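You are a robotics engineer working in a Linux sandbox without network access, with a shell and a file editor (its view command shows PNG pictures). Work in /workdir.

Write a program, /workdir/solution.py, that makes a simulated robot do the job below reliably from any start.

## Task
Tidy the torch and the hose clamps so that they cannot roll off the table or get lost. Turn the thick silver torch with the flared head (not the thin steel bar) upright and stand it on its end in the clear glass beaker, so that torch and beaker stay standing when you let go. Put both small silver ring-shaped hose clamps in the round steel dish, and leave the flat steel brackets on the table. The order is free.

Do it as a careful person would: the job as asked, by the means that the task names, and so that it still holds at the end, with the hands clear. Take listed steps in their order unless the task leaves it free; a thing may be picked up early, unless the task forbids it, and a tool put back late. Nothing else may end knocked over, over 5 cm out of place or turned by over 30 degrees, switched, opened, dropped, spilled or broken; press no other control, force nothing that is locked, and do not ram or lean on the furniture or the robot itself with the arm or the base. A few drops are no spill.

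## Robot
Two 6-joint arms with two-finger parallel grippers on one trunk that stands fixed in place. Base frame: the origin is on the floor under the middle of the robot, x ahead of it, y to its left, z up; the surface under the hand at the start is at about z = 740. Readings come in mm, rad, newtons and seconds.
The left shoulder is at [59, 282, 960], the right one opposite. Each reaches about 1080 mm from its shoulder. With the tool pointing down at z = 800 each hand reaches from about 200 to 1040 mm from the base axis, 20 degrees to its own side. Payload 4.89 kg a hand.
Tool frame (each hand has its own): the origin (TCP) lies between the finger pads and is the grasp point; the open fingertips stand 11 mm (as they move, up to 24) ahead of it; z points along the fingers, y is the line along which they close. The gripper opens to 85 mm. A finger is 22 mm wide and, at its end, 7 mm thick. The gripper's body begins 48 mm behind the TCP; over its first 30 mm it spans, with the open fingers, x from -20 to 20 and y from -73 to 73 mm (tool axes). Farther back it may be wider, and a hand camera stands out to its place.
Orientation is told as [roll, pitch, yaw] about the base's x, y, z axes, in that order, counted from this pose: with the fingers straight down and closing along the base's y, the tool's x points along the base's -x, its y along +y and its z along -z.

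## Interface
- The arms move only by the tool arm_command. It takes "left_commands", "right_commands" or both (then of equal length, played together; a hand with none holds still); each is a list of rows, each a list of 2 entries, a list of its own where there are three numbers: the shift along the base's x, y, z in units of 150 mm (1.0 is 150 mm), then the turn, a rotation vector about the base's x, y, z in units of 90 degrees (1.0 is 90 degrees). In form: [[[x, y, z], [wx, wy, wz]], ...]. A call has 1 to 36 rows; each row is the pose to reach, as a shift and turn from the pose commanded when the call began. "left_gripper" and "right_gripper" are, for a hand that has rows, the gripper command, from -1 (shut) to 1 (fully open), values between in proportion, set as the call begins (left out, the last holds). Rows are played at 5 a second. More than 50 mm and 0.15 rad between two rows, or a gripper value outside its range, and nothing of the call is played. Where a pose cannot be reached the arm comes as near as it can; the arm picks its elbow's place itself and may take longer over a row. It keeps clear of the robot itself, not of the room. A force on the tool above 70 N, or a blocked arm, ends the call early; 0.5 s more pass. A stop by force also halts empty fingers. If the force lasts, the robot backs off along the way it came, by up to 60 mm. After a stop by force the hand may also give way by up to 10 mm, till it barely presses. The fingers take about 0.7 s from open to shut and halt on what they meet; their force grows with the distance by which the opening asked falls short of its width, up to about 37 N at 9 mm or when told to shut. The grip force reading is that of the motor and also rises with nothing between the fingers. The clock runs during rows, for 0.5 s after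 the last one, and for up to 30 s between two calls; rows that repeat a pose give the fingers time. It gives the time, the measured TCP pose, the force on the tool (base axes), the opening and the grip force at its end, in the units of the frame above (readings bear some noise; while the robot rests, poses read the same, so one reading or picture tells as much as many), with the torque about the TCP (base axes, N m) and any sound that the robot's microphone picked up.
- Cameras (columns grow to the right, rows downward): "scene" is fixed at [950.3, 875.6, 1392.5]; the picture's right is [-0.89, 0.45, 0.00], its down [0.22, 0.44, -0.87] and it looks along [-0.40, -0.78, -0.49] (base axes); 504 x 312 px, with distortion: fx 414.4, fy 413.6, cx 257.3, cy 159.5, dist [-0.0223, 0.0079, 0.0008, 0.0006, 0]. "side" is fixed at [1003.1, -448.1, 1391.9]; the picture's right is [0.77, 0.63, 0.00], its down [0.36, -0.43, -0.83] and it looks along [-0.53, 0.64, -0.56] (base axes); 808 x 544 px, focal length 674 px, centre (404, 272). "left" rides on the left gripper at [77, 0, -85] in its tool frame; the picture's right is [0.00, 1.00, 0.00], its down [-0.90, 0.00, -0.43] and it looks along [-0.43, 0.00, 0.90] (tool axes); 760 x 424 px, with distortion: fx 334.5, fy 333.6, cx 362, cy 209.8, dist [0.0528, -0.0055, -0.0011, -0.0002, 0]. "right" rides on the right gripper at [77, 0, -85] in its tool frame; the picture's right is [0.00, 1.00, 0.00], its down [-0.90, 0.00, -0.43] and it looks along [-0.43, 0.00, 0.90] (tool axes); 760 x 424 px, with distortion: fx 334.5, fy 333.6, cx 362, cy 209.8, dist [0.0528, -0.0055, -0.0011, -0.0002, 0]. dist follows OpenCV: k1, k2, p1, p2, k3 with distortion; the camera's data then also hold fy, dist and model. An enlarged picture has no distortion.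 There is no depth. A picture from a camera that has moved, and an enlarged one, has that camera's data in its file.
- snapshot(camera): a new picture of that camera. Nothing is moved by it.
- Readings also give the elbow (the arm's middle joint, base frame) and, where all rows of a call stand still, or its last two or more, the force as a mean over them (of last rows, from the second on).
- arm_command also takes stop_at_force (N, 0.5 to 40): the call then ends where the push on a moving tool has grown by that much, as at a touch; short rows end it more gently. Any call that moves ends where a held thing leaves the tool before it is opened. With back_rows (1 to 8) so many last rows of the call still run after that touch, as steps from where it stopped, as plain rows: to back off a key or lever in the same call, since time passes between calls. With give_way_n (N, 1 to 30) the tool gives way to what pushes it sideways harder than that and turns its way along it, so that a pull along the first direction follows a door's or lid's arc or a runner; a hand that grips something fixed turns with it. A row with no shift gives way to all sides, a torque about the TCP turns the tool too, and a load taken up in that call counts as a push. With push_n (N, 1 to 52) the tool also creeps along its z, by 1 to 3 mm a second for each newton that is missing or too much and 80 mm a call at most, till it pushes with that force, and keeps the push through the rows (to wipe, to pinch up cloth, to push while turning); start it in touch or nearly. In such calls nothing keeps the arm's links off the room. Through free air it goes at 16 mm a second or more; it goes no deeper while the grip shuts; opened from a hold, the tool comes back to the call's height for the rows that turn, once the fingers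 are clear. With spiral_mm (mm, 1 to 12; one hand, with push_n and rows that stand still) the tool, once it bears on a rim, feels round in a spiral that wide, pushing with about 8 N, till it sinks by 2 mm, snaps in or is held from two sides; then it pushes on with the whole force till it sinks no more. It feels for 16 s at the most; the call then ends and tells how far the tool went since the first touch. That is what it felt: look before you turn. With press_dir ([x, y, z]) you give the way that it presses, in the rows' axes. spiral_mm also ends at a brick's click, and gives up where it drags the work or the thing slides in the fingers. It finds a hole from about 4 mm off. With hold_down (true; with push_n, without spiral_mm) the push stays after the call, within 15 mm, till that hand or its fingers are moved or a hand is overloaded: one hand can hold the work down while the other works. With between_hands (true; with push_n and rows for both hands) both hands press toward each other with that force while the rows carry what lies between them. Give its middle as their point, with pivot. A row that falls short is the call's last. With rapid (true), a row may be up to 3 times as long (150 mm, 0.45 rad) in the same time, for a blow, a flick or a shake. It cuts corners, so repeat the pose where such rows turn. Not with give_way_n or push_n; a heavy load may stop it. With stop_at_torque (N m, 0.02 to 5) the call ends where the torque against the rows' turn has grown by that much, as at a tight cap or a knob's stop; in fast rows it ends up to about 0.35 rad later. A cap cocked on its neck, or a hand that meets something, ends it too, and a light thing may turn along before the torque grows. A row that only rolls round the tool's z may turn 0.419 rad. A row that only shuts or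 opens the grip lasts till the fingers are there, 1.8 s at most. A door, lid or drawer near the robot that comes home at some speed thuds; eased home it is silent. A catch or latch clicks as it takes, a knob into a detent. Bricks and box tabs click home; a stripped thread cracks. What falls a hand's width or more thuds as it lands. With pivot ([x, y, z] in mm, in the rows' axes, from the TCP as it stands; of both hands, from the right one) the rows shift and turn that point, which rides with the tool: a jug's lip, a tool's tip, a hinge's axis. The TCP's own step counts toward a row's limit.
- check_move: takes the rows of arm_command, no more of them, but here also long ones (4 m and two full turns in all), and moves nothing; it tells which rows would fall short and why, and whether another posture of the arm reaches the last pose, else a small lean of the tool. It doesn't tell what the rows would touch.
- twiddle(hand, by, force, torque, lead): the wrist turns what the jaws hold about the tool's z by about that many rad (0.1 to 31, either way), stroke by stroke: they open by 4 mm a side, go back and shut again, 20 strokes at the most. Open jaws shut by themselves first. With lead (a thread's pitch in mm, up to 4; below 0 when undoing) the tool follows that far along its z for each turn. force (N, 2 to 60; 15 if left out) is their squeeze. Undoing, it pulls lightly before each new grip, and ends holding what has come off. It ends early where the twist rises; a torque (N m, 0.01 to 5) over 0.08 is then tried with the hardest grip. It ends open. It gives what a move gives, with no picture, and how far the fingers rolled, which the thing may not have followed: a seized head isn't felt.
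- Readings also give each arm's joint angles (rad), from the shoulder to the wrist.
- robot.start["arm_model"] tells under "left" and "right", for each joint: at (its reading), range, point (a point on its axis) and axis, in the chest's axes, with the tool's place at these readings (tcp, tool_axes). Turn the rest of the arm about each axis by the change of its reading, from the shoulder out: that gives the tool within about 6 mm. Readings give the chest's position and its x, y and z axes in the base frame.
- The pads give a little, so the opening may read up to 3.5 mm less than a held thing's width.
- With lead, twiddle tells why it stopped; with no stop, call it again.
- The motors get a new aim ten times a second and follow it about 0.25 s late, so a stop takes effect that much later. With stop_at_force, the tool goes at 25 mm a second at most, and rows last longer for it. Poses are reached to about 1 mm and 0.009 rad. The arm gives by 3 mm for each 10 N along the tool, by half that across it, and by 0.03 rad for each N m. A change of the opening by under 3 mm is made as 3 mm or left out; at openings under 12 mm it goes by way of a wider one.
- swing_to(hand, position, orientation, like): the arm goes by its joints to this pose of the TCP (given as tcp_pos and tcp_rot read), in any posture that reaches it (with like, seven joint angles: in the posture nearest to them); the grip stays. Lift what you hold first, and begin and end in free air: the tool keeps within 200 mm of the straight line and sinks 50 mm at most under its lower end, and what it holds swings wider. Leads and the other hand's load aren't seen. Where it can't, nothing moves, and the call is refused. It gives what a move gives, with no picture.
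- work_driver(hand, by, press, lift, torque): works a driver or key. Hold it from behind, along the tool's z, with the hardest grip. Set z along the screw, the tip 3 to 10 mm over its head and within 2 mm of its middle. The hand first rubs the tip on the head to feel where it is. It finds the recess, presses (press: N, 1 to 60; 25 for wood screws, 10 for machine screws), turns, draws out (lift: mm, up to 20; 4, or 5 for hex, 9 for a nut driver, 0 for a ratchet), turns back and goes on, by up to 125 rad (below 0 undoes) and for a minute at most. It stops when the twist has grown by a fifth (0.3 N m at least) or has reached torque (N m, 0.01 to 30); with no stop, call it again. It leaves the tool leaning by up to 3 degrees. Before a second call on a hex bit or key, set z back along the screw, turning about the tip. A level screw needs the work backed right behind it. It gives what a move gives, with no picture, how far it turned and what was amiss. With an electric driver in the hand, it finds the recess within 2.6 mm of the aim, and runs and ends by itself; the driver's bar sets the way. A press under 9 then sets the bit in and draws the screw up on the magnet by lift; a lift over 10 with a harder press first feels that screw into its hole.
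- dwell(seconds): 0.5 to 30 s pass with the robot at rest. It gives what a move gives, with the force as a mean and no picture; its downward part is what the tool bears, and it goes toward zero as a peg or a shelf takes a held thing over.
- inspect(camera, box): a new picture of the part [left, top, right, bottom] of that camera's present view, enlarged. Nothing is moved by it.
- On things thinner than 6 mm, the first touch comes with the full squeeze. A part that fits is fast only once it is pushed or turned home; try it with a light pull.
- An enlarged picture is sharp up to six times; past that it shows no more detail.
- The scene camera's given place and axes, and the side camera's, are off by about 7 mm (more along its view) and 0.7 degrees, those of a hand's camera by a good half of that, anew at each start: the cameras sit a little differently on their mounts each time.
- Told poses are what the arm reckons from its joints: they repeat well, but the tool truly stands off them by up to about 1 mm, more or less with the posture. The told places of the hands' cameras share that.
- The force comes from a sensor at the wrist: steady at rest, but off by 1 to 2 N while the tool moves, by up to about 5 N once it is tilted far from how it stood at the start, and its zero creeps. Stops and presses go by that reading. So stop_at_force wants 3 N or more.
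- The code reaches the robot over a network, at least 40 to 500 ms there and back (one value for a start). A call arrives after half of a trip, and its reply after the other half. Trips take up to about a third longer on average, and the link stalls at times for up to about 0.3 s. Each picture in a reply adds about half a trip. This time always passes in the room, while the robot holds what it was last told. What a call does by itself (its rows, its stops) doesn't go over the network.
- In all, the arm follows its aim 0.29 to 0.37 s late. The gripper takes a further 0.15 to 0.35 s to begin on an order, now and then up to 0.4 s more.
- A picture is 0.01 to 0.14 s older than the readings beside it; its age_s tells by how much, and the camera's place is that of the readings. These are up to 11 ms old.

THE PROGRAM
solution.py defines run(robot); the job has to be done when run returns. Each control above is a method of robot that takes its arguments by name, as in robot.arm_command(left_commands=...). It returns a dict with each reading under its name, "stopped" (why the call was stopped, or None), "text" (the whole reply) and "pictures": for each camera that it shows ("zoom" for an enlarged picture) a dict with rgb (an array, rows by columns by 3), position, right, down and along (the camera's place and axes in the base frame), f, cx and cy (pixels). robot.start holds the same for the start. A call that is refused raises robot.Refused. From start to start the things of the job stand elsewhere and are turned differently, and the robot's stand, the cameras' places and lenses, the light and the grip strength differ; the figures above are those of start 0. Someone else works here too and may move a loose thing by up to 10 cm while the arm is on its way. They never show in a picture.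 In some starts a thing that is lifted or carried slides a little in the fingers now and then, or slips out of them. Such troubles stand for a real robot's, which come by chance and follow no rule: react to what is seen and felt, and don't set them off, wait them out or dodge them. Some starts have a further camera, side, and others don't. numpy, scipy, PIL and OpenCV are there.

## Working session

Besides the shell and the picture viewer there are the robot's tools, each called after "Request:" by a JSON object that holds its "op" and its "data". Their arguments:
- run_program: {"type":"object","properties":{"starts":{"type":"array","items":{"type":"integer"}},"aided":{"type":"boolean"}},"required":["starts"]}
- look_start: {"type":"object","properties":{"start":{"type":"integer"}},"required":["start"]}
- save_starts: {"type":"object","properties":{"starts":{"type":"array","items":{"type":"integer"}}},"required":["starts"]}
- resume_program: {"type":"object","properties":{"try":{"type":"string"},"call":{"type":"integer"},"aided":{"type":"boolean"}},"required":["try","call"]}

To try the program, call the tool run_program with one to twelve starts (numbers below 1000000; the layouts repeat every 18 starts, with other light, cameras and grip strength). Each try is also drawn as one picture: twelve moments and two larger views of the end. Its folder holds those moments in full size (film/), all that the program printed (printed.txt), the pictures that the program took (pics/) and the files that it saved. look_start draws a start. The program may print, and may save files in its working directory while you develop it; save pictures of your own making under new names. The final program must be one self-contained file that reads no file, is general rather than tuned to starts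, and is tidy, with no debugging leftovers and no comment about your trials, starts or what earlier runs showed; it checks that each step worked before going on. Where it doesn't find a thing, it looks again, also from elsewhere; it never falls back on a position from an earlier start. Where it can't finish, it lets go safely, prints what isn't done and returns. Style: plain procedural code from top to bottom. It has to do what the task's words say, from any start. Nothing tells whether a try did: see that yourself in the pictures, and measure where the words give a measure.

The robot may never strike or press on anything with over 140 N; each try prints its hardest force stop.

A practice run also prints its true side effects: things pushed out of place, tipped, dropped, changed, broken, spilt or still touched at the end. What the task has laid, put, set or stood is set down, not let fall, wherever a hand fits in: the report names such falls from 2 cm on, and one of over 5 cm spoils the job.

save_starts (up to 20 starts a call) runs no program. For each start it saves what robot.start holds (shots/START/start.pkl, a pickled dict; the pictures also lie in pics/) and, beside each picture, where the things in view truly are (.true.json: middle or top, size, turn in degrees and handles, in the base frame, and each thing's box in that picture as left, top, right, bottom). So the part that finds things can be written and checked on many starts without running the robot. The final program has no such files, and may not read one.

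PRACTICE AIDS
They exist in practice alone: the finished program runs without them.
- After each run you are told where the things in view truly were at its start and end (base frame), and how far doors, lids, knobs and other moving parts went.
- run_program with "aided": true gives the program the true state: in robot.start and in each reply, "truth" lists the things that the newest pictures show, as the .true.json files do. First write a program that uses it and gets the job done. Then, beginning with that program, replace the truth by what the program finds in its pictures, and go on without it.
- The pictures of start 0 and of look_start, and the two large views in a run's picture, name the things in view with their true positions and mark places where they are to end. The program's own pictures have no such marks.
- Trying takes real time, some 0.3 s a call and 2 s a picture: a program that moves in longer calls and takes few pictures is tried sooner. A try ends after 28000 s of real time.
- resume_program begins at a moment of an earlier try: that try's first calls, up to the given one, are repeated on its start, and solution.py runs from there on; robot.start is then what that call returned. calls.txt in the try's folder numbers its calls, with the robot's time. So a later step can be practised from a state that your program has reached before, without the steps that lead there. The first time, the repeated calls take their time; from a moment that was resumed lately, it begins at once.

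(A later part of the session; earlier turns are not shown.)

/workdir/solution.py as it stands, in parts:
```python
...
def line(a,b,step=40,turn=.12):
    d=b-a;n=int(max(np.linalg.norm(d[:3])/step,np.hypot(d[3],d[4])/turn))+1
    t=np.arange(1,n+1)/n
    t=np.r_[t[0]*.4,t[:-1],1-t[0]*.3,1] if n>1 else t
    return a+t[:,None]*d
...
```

View /workdir/v/a.png

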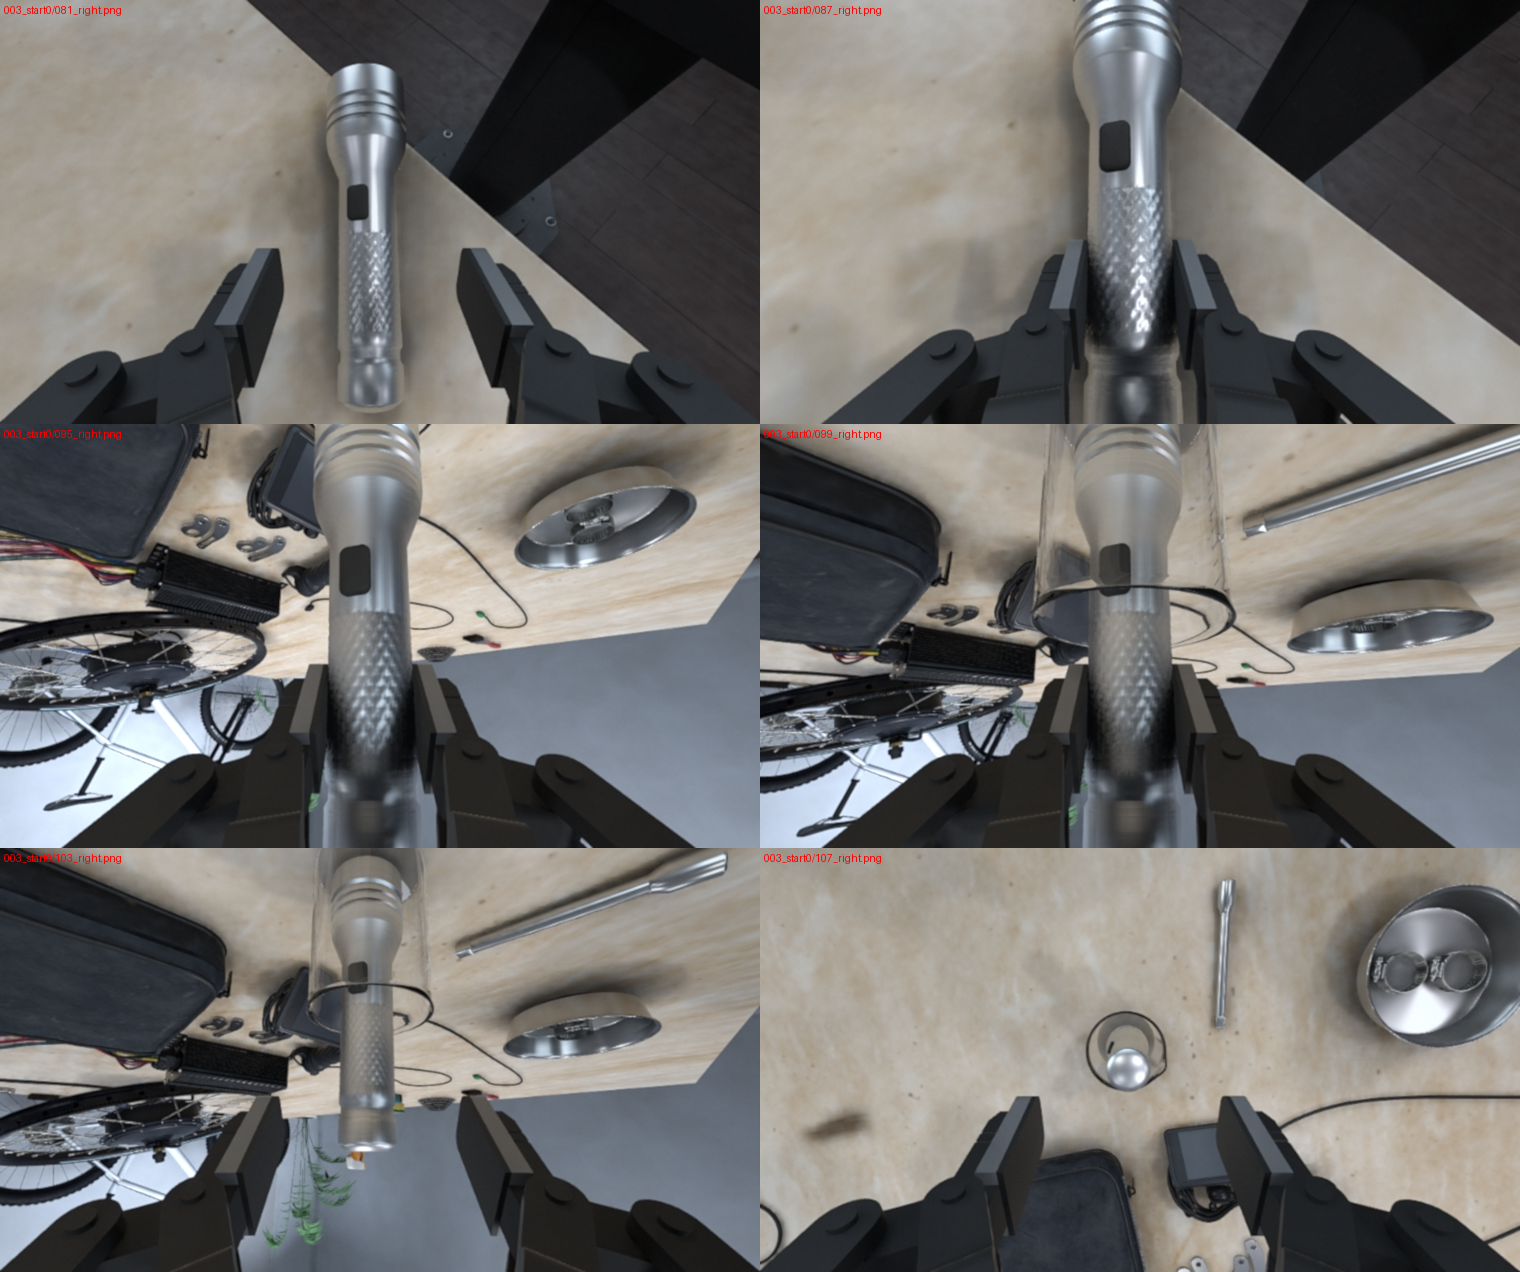

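View /workdir/v/b.png

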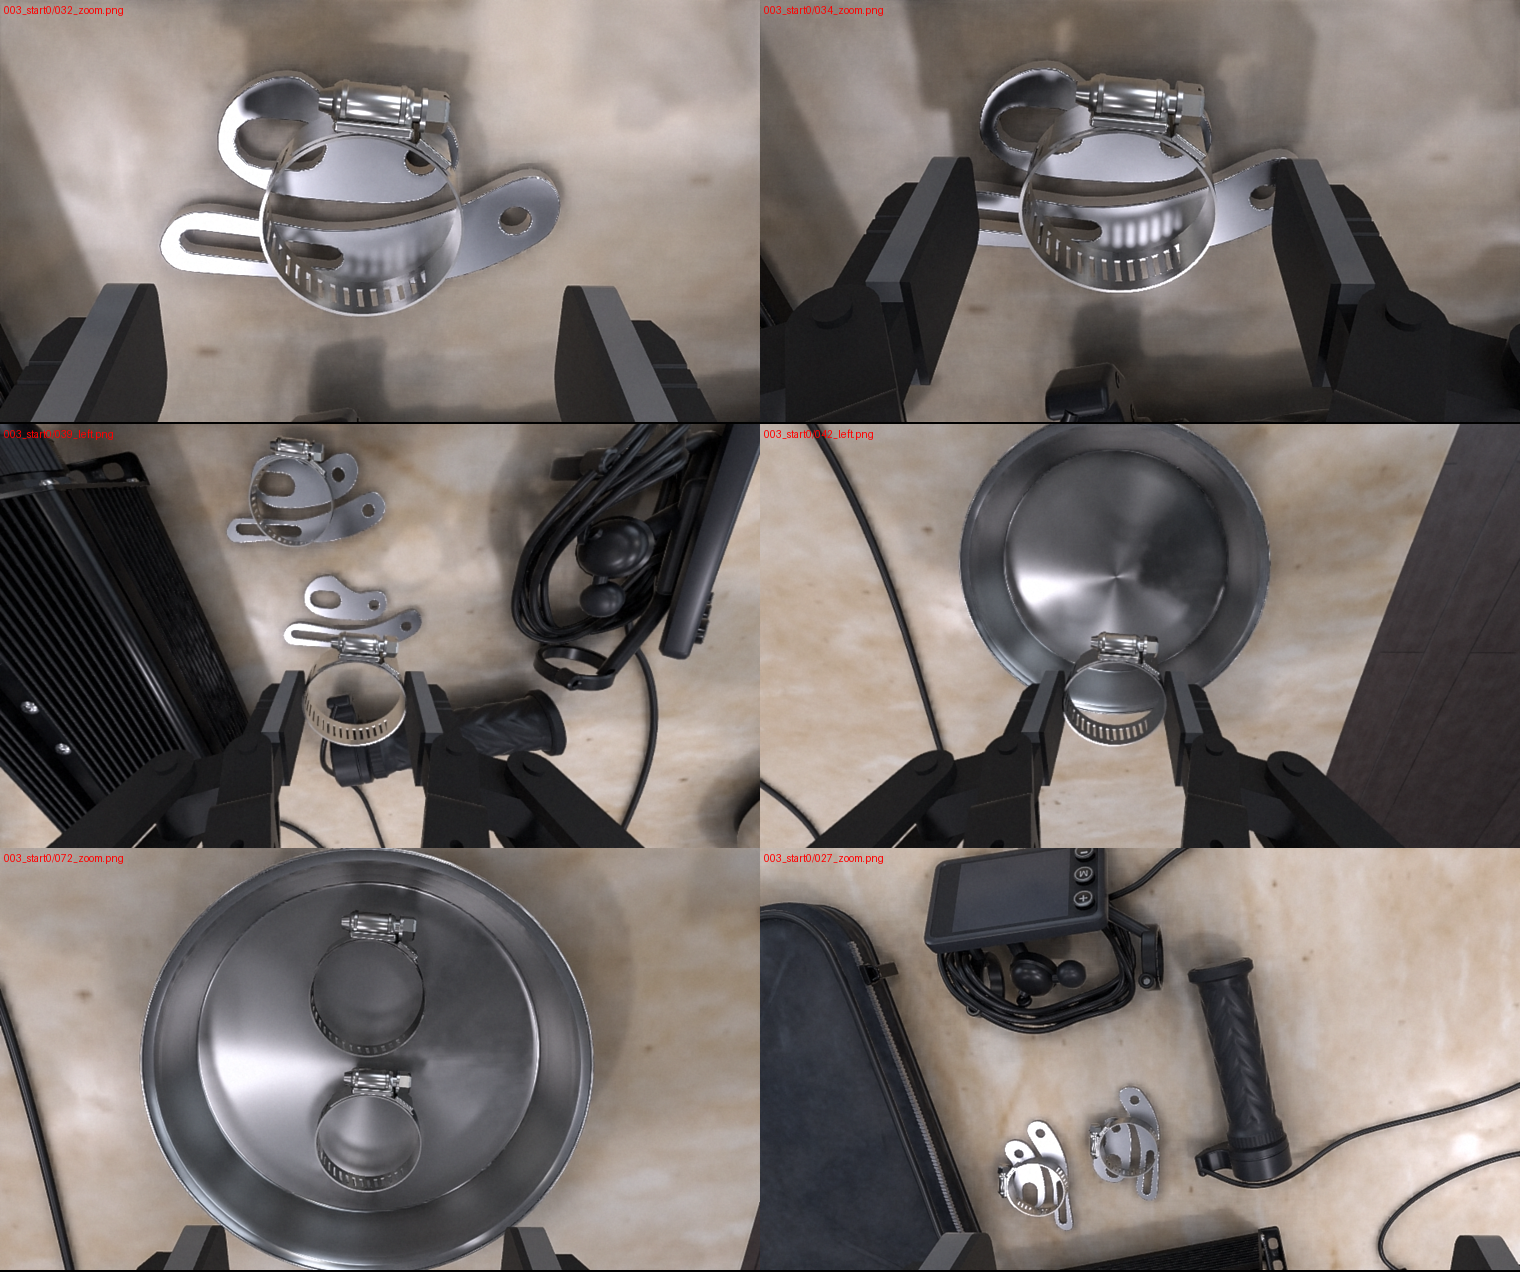

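View /workdir/runs/003_start2/film.png

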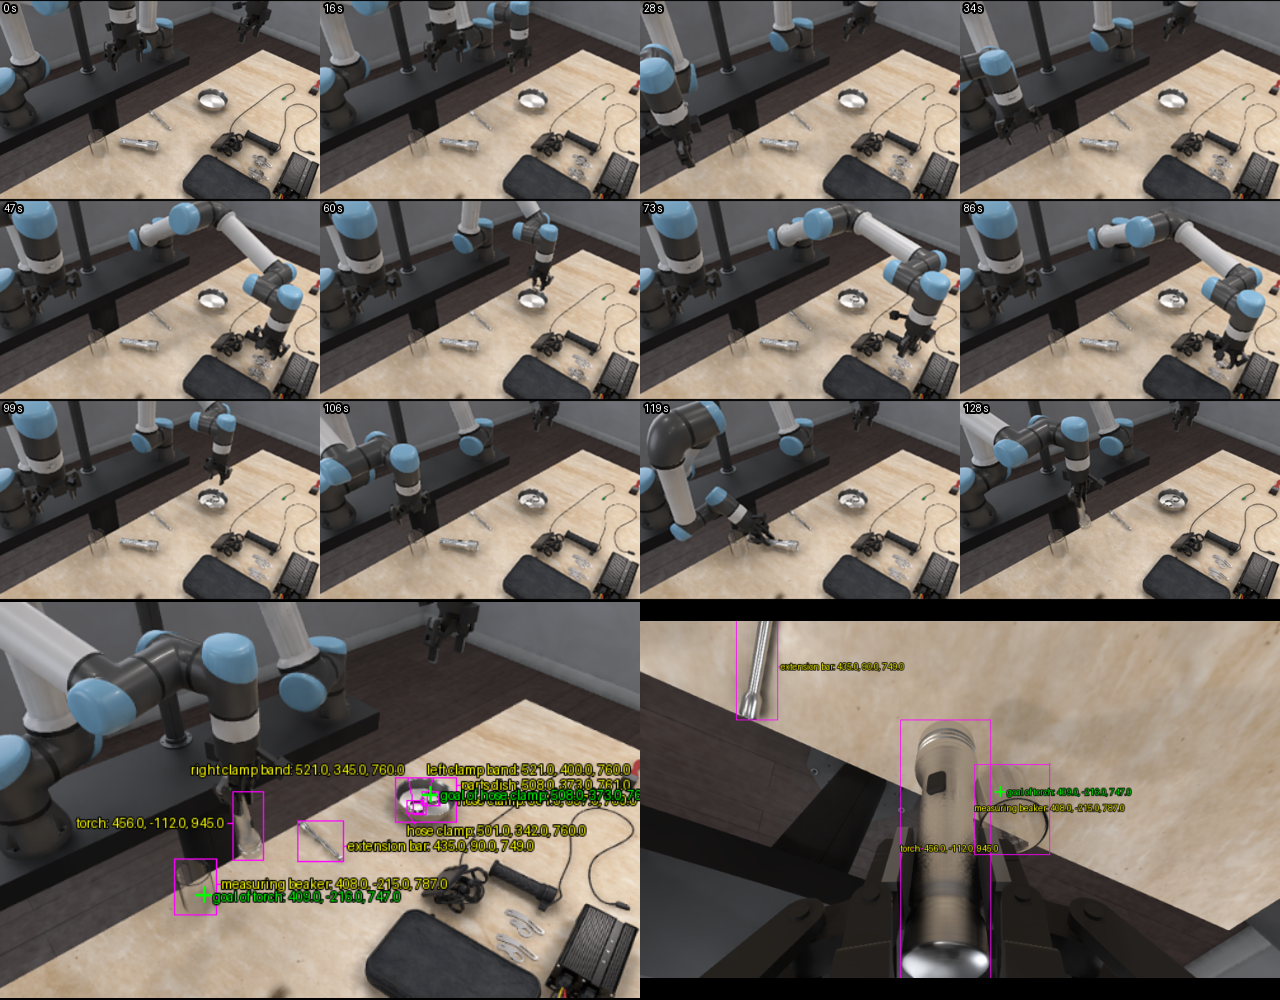

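```bash
cd /workdir; df -h . | tail -1; cat > src/motion.py <<'E'
# ---------------------------------------------------------------- arm geometry
# A pose is [x, y, z, yaw, pitch]: the fingers always close along a level line.

def axes(pose):
    """Tool axes, as columns, of one pose or of many."""
    pose = np.asarray(pose, float)
    angles = np.stack([0 * pose[..., 4], pose[..., 4], pose[..., 3]], -1)
    return Rotation.from_euler("xyz", angles).as_matrix() @ TOOL_DOWN


def heading(angle):
    return np.array([np.cos(angle), np.sin(angle), 0.0])


def wrap(angle):
    return (angle + np.pi) % (2 * np.pi) - np.pi


def here(hand):
    _, pitch, yaw = now[hand + "_tcp_rot"]
    return np.array([*now[hand + "_tcp_pos"], yaw, pitch])


def raised(pose, height):
    return np.array([pose[0], pose[1], height, pose[3], pose[4]])


def fingertip(opening):
    """How far the fingertips stand ahead of the TCP at this opening."""
    return 11 + 54 * (np.sqrt(1 - ((opening / 2 - 4.8) / 57) ** 2) - 0.75)


def arm_shape(hand, poses):
    """Least margin to the arm's limits (rad) and points of its wrist and forearm, for each pose."""
    side = SIDE[hand]
    base = np.array([60, 420 * side, 960])
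    frames = axes(poses)
    x, z = frames[:, :, 0], frames[:, :, 2]
    wrist = poses[:, :3] - 242 * z - base
    swing = np.arctan2(wrist[:, 1], wrist[:, 0])
    swing += side * np.arcsin(np.minimum(134 / np.hypot(wrist[:, 0], wrist[:, 1]), 1))
    out = np.c_[np.cos(swing), np.sin(swing), 0 * swing]
    across = np.cross(UP, out)
    link = np.cross(z, across)
    bend = np.linalg.norm(link, axis=1)
    link /= np.maximum(bend, 1e-6)[:, None]
    knuckle = wrist - 100 * link
    ahead, above = (knuckle * out).sum(1), knuckle[:, 2]
    span = np.hypot(ahead, above)
    elbow = np.arccos(np.clip((span ** 2 - 425 ** 2 - 392 ** 2) / (2 * 425 * 392), -1, 1))
    shoulder = np.arctan2(ahead, above) - np.arctan2(392 * np.sin(elbow), 425 + 392 * np.cos(elbow))
    roll = np.arctan2((np.cross(link, x) * z).sum(1), -(link * x).sum(1))
    margin = np.min([elbow - 0.2, 2.7 - elbow, 3.0 - abs(roll), bend - 0.35, 1.8 - shoulder], axis=0)
    forearm_end = knuckle + 127 * side * across
    forearm_start = 425 * (np.sin(shoulder)[:, None] * out + np.cos(shoulder)[:, None] * UP)
    points = np.stack([wrist, knuckle, forearm_end, 0.7 * forearm_end + 0.3 * forearm_start], 1)
    return margin, points + base


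def hand_balls(opening):
    """Balls (x, y, z, radius in the tool frame) that cover the hand; the first two are its pads."""
    half = opening / 2
    pairs = [(0, half + 4, 3, 13), (0, half + 10, -28, 17), (0, half + 16, -55, 20),
             (0, 36, -80, 24), (82, 18, -95, 27)]
    balls = [(x, sign * y, z, r) for x, y, z, r in pairs for sign in (1, -1)]
    return np.array(balls + [(0, 0, z, 46) for z in (-105, -135, -165, -200)], float)


def clearance(hand, poses, opening, load=()):
    """Least distance of the arm, the hand and the balls of its load from the known obstacles."""
    balls = np.array([*hand_balls(opening), *load])
    centres = poses[:, None, :3] + np.einsum("nij,kj->nki", axes(poses), balls[:, :3])
    centres = np.concatenate([centres, arm_shape(hand, poses)[1]], 1)
    radii = np.r_[balls[:, 3], 62, 62, 62, 50]
    gaps = centres[..., 2] - TABLE - radii
    gaps[:, :2] = np.inf
    gaps[:, len(balls) - len(load):len(balls)] += CLEAR
    for distance, top in obstacles.values():
        flat = np.maximum(distance(centres[..., :2]), 0)
        gaps = np.minimum(gaps, np.hypot(flat, np.maximum(centres[..., 2] - top, 0)) - radii)
    return gaps.min()


def note_round_obstacle(name, centre, radius, top):
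    middle = np.array(centre[:2])
    obstacles[name] = (lambda xy: np.linalg.norm(xy - middle, axis=-1) - radius, top)


def path_through(poses, step=35, turn=0.12):
    """Straight pieces through the poses, in steps that start and end gently; without the first pose."""
    pieces = []
    for a, b in zip(poses, poses[1:]):
        change = b - a
        count = int(max(np.linalg.norm(change[:3]) / step, np.hypot(*change[3:]) / turn)) + 1
        shares = np.arange(1, count + 1) / count
        if count > 1:
            shares = np.r_[0.4 / count, shares[:-1], 1 - 0.3 / count, 1]
        pieces.append(a + shares[:, None] * change)
    return np.concatenate(pieces)


def is_free(hand, poses, opening, load=()):
    path = path_through(poses)
    if arm_shape(hand, path)[0].min() < min(0, arm_shape(hand, poses[0][None])[0][0] - 0.03):
        return False
    at_start = clearance(hand, poses[0][None], opening, load)
    return clearance(hand, path, opening, load) > min(CLEAR, at_start - 2)


def route(hand, start, goal, opening, load=()):
    """Poses of a free way from start to goal, or None."""
    if arm_shape(hand, goal[None])[0][0] < 0:
        return None
    short = wrap(goal[3] - start[3])
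    top = max(start[2], goal[2])
    for turn in (short, short - np.copysign(2 * np.pi, short)):
        end = np.r_[goal[:3], start[3] + turn, goal[4]]
        ways = [[start, raised(start, top), raised(end, top), end]]
        ways.append([start, raised(start, top + 90), raised(end, top + 90), end])
        middle = (start + end) / 2
        hub = np.r_[0.6 * middle[:2] + 0.4 * PARK[hand][:2], max(top, 1020), middle[3], 0]
        ways.append([start, raised(start, max(start[2], 930)), hub, raised(end, max(end[2], 930)), end])
        if min(start[2], goal[2]) > 930:
            ways.insert(0, [start, end])
        for way in ways:
            way = [start] + [b for a, b in zip(way, way[1:]) if abs(b - a).max() > 1e-6] or [start]
            if len(way) == 1 or is_free(hand, way, opening, load):
                return way + [end] * (len(way) == 1)
    return None


# ---------------------------------------------------------------- moving

def rows_for(hand, path):
    start = np.array(now[hand + "_tcp_pos"])
    frame = Rotation.from_euler("xyz", now[hand + "_tcp_rot"]).as_matrix() @ TOOL_DOWN
    turns = Rotation.from_matrix(axes(path) @ frame.T).as_rotvec()
    return [[((pose[:3] - start) / 150).tolist(), (turn / (np.pi / 2)).tolist()]
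            for pose, turn in zip(path, turns)]


def robot_allows(robot, hand, poses):
    """The robot's own verdict on a way, which also covers its body and its other arm."""
    path = path_through(poses, 120, 0.5)
    path = path[np.unique(np.linspace(0, len(path) - 1, 36).round().astype(int))]
    try:
        reply = robot.check_move(**{hand + "_commands": rows_for(hand, path)})
    except robot.Refused:
        return False
    return "fall short" not in reply["text"]


def follow(robot, hand, poses, step=35, turn=0.12, opening=None, touch=None):
    """Play the way through the poses; True if the hand got to its end."""
    path = path_through(poses, step, turn)
    for part in np.array_split(path, (len(path) + 23) // 24):
        order = {hand + "_commands": rows_for(hand, np.r_[part, part[-1:]])}
        if opening is not None:
            order[hand + "_gripper"] = opening / 42.5 - 1
        if touch:
            order["stop_at_force"] = touch
        now.update(robot.arm_command(**order))
        DBG_move(hand, part[-1])
        if now["stopped"] or np.linalg.norm(here(hand)[:3] - part[-1, :3]) > 4 \
                or abs(wrap(here(hand)[3:] - part[-1, 3:])).max() > 0.03:
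            return False
    return True


def straight(robot, hand, goal, step=20, touch=None):
    start = here(hand)
    end = np.r_[goal[:3], start[3] + wrap(goal[3] - start[3]), goal[4]]
    return follow(robot, hand, [start, end], step, 0.08, touch=touch)


def go(robot, hand, goal, opening=None, load=()):
    """Move to the goal by a free way; slowly if something is held."""
    way = route(hand, here(hand), np.asarray(goal, float), opening or now[hand + "_opening"], load)
    if way is None:
        return False
    step, turn = (25, 0.1) if len(load) else (40, 0.125)
    return follow(robot, hand, way, step, turn, opening)


def set_grip(robot, hand, opening):
    """Open or shut the fingers with the hand at rest, and give the opening reached."""
    still = [[[0, 0, 0], [0, 0, 0]]] * 6
    now.update(robot.arm_command(**{hand + "_commands": still, hand + "_gripper": opening / 42.5 - 1}))
    DBG_move(hand, here(hand))
    return now[hand + "_opening"]


def view_pose(target, yaw, pitch, distance):
    """The pose from which the hand's camera looks at the target from this distance."""
    frame = axes([0, 0, 0, yaw, pitch])
    return np.r_[np.asarray(target) - frame @ (CAMERA_AT + distance * CAMERA_ALONG), yaw, pitch]

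E
cat > src/head.py <<'E'
"""Put both hose clamps in the steel dish and stand the torch on its head in the beaker."""
import cv2
import numpy as np
from scipy import ndimage, optimize, signal
from scipy.spatial.transform import Rotation

UP = np.array([0.0, 0.0, 1.0])
TOOL_DOWN = np.diag([-1.0, 1.0, -1.0])
SIDE = {"left": 1, "right": -1}
PARK = {hand: np.array([430.0, 470 * side, 1090, 0, 0]) for hand, side in SIDE.items()}
CAMERA_AT = np.array([77.0, 0.0, -85.0])
CAMERA_ALONG = np.array([-0.43, 0.0, 0.903])
TABLE = 740.0
CLEAR = 7.0

now = {}
obstacles = {}

E
cat > src/dbg.py <<'E'
import json as _json
_LOG = []
def DBG_move(h, goal):
    r = now
    ex = [l[:150] for l in r['text'].split('\n') if not l.startswith(('t:', 'left_', 'right_', 'chest', 'left joints', 'right joints', 'stopped'))]
    print('  mv', h, r['t'], np.round(goal, 2).tolist(), r[h + '_tcp_pos'], 'F', r[h + '_wrist_force'], 'o', r[h + '_opening'], r[h + '_grasp_force'], (r['stopped'] or '')[:90], ex or '')
def DBG_pic(tag, h, reply):
    tr = [t for t in reply.get('truth', []) if t['name'] in ('torch', 'hose clamp', 'parts dish', 'measuring beaker')]
    _LOG.append(dict(tag=tag, hand=h, pos=now[h + '_tcp_pos'], rot=now[h + '_tcp_rot'], opening=now[h + '_opening'], truth=tr))
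    _json.dump(_LOG, open('log.json', 'w'))
    print('  pic', len(_LOG) - 1, tag, [(t['name'][-6:], t['centre'], t['yaw'], t['tilt']) for t in tr])
def DBG(*a):
    print('  #', *[np.round(x, 2).tolist() if isinstance(x, (np.ndarray, np.floating, float)) else x for x in a])

E
cat > src/aided1.py <<'E'
TR={}
def pic(robot,h,tag,box=None):
    r=robot.inspect(camera=h,box=box) if box else robot.snapshot(camera=h)
    DBG_pic(tag,h,r)
    for n in ('torch','hose clamp','parts dish','measuring beaker'):
        l=[t for t in r['truth'] if t['name']==n]
        if l:TR[n]=l
    if 'measuring beaker' in TR: note_round_obstacle('beaker',TR['measuring beaker'][0]['centre'],39,836)
    if 'parts dish' in TR: note_round_obstacle('dish',TR['parts dish'][0]['centre'],76,783)
    return r
def torch_balls(lean,off,drop):
    R=axes([0,0,0,0,lean])
    return [(*(R.T@np.array([off,0,s-drop])),r) for s,r in((15,27),(45,22),(80,16),(150,16))]
def run(robot):
    now.update(robot.start)
    for h,s in SIDE.items():
        c=[540,330*s,740]
        for yaw,pitch,rng in((0,.25,500),(1.4*s,0,380),(0,-.15,330),(-1.4*s,0,380)):
            print(go(robot,h,view_pose(c,yaw,pitch,rng)));pic(robot,h,'cal')
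        if h=='left':
            go(robot,h,[780,280,1080,0,.1]);pic(robot,h,'far');r=pic(robot,h,'farz',[172,70,552,282])
            cl=TR['hose clamp']
        go(robot,h,PARK[h])
    h='left'
    for i,t in enumerate(cl):
        c=np.array(t['centre'])+[7,4,0]
        for att in range(3):
            go(robot,h,[c[0]-10,c[1],900,0,0],62);pic(robot,h,'ring',[202,90,522,268])
            t=min(TR['hose clamp'],key=lambda t:np.linalg.norm(t['centre']-c));a=np.radians(t['yaw'])
            c=np.array(t['centre'])-4*heading(a)+7*heading(a+np.pi/2);yaw=wrap(a+np.pi)
            go(robot,h,[c[0],c[1],820,yaw,0]);pic(robot,h,'ringnear',[212,140,512,307])
            t=min(TR['hose clamp'],key=lambda t:np.linalg.norm(t['centre']-c));a=np.radians(t['yaw'])
            c2=np.array(t['centre'])-4*heading(a)+7*heading(a+np.pi/2)
            if np.linalg.norm(c2-c)>3:print('MOVED');continue
            straight(robot,h,[c[0],c[1],c[2]+19,yaw,0],10,5)
            w=set_grip(robot,h,0)
            ok=straight(robot,h,raised(here(h),850),15)
            d=TR['parts dish'][0]['centre']
            if ok and now[h+'_opening']>30: ok=go(robot,h,[d[0]+25,d[1],880,0,0],load=[(0,0,20,30)])
            pic(robot,h,'dish')
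            if not ok or now[h+'_opening']<30:
                print('LOST');set_grip(robot,h,62);go(robot,h,raised(here(h),1000));pic(robot,h,'lost');continue
            d=TR['parts dish'][0]['centre']
            straight(robot,h,[d[0]+27*(1-2*i),d[1],800,0,0])
            straight(robot,h,raised(here(h),760),3,4)
            set_grip(robot,h,52);straight(robot,h,raised(here(h),850))
            go(robot,h,view_pose([d[0],d[1],770],0,.3,230));pic(robot,h,'indish',[142,80,582,325])
            break
    go(robot,h,PARK[h],85)
    h='right'
    for att in range(3):
        b=np.array(TR['measuring beaker'][0]['centre'])
        go(robot,h,view_pose([b[0],b[1],835],0,.1,260));pic(robot,h,'beaker')
        t=TR['torch'][0]
        go(robot,h,view_pose(t['centre'],0,.1,330));pic(robot,h,'torch',[162,90,562,313])
        t=TR['torch'][0];a=np.radians(t['yaw']);e=heading(a)
        for th in np.radians([45,38,30,22]):
            z=740+2+fingertip(30)*np.cos(th)+11*np.sin(th)
            g=np.r_[np.array(t['centre'][:2])-42*e[:2],z,a+np.pi,th]
            way=route(h,here(h),raised(g,z+70),52)
            ok=way is not None and is_free(h,[raised(g,900),g],52)
            print('tilt',th,ok,clearance(h,g[None],52))
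            if ok:
                r=robot.check_move(right_commands=rows_for(h,path_through(way+[raised(way[-1],z)],120,.5)));print(r['text'])
                if 'short' not in r['text']:break
        else: print('NOPLAN');return
        follow(robot,h,way,40,.125,52);pic(robot,h,'torchnear',[2,0,722,400])
        if np.linalg.norm(np.array(TR['torch'][0]['centre'])-t['centre'])>3:print('MOVED');continue
        straight(robot,h,g,10,5);set_grip(robot,h,0);pic(robot,h,'held0',[112,0,612,278])
        lean=th-np.pi/2-.057;off=z-756;drop=125.5
        load=torch_balls(lean,off,drop)
        ok=straight(robot,h,raised(here(h),890),15);pic(robot,h,'held1',[112,0,612,278])
        best=None
        if ok:
            mid=np.r_[here(h)[:2],990,here(h)[3],(th+lean)/2]
            ok=follow(robot,h,[here(h),mid],25,.1);pic(robot,h,'held2',[112,0,612,278])
        if ok:
            b=np.array(TR['measuring beaker'][0]['centre'])
            for fy in np.radians(np.arange(0,360,15)):
                f=heading(fy);s=np.cross(UP,f)
                top=np.r_[(b-off*f)[:2],855+drop,fy,lean];low=raised(top,742+drop)
                look=top+np.r_[-70*f+80*s,0,0]
                way=route(h,here(h),look,30,load)
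                if way is None or not is_free(h,[look,top,low,low+np.r_[-60*f+40*UP,0,0]],50):continue
                m=arm_shape(h,path_through([look,top,low]))[0].min()
                cost=abs(way[-1][3]-way[0][3])*.15-min(m,.5)
                if best is None or cost<best[0]:best=(cost,way,look,top,low,f)
            if best is None: print('NOPLAN2');return
            _,way,look,top,low,f=best
            ok=follow(robot,h,way,25,.1);pic(robot,h,'held3',[112,0,612,278]);pic(robot,h,'beakerside')
        if not ok or now[h+'_opening']<20:
            print('LOST');set_grip(robot,h,62);go(robot,h,view_pose([*here(h)[:2],740],0,.1,450));now.update(robot.dwell(seconds=3));pic(robot,h,'lost');continue
        b=np.array(TR['measuring beaker'][0]['centre']);top[:2]=(b-off*f)[:2]
        straight(robot,h,top);pic(robot,h,'held4',[112,0,612,278])
        straight(robot,h,raised(top,725+drop),5,4);pic(robot,h,'in')
        set_grip(robot,h,50)
        straight(robot,h,here(h)+np.r_[-60*f+40*UP,0,0],15);pic(robot,h,'stand')
        straight(robot,h,raised(here(h),1000))
        go(robot,h,view_pose([b[0],b[1],835],0,0,330));pic(robot,h,'final',[172,90,552,302])
        break
E
cat src/head.py src/dbg.py src/motion.py src/aided1.py > solution.py; python3 -c "import solution"
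```

```text
/dev/vda        252G  1.5G   80G   2% /
```

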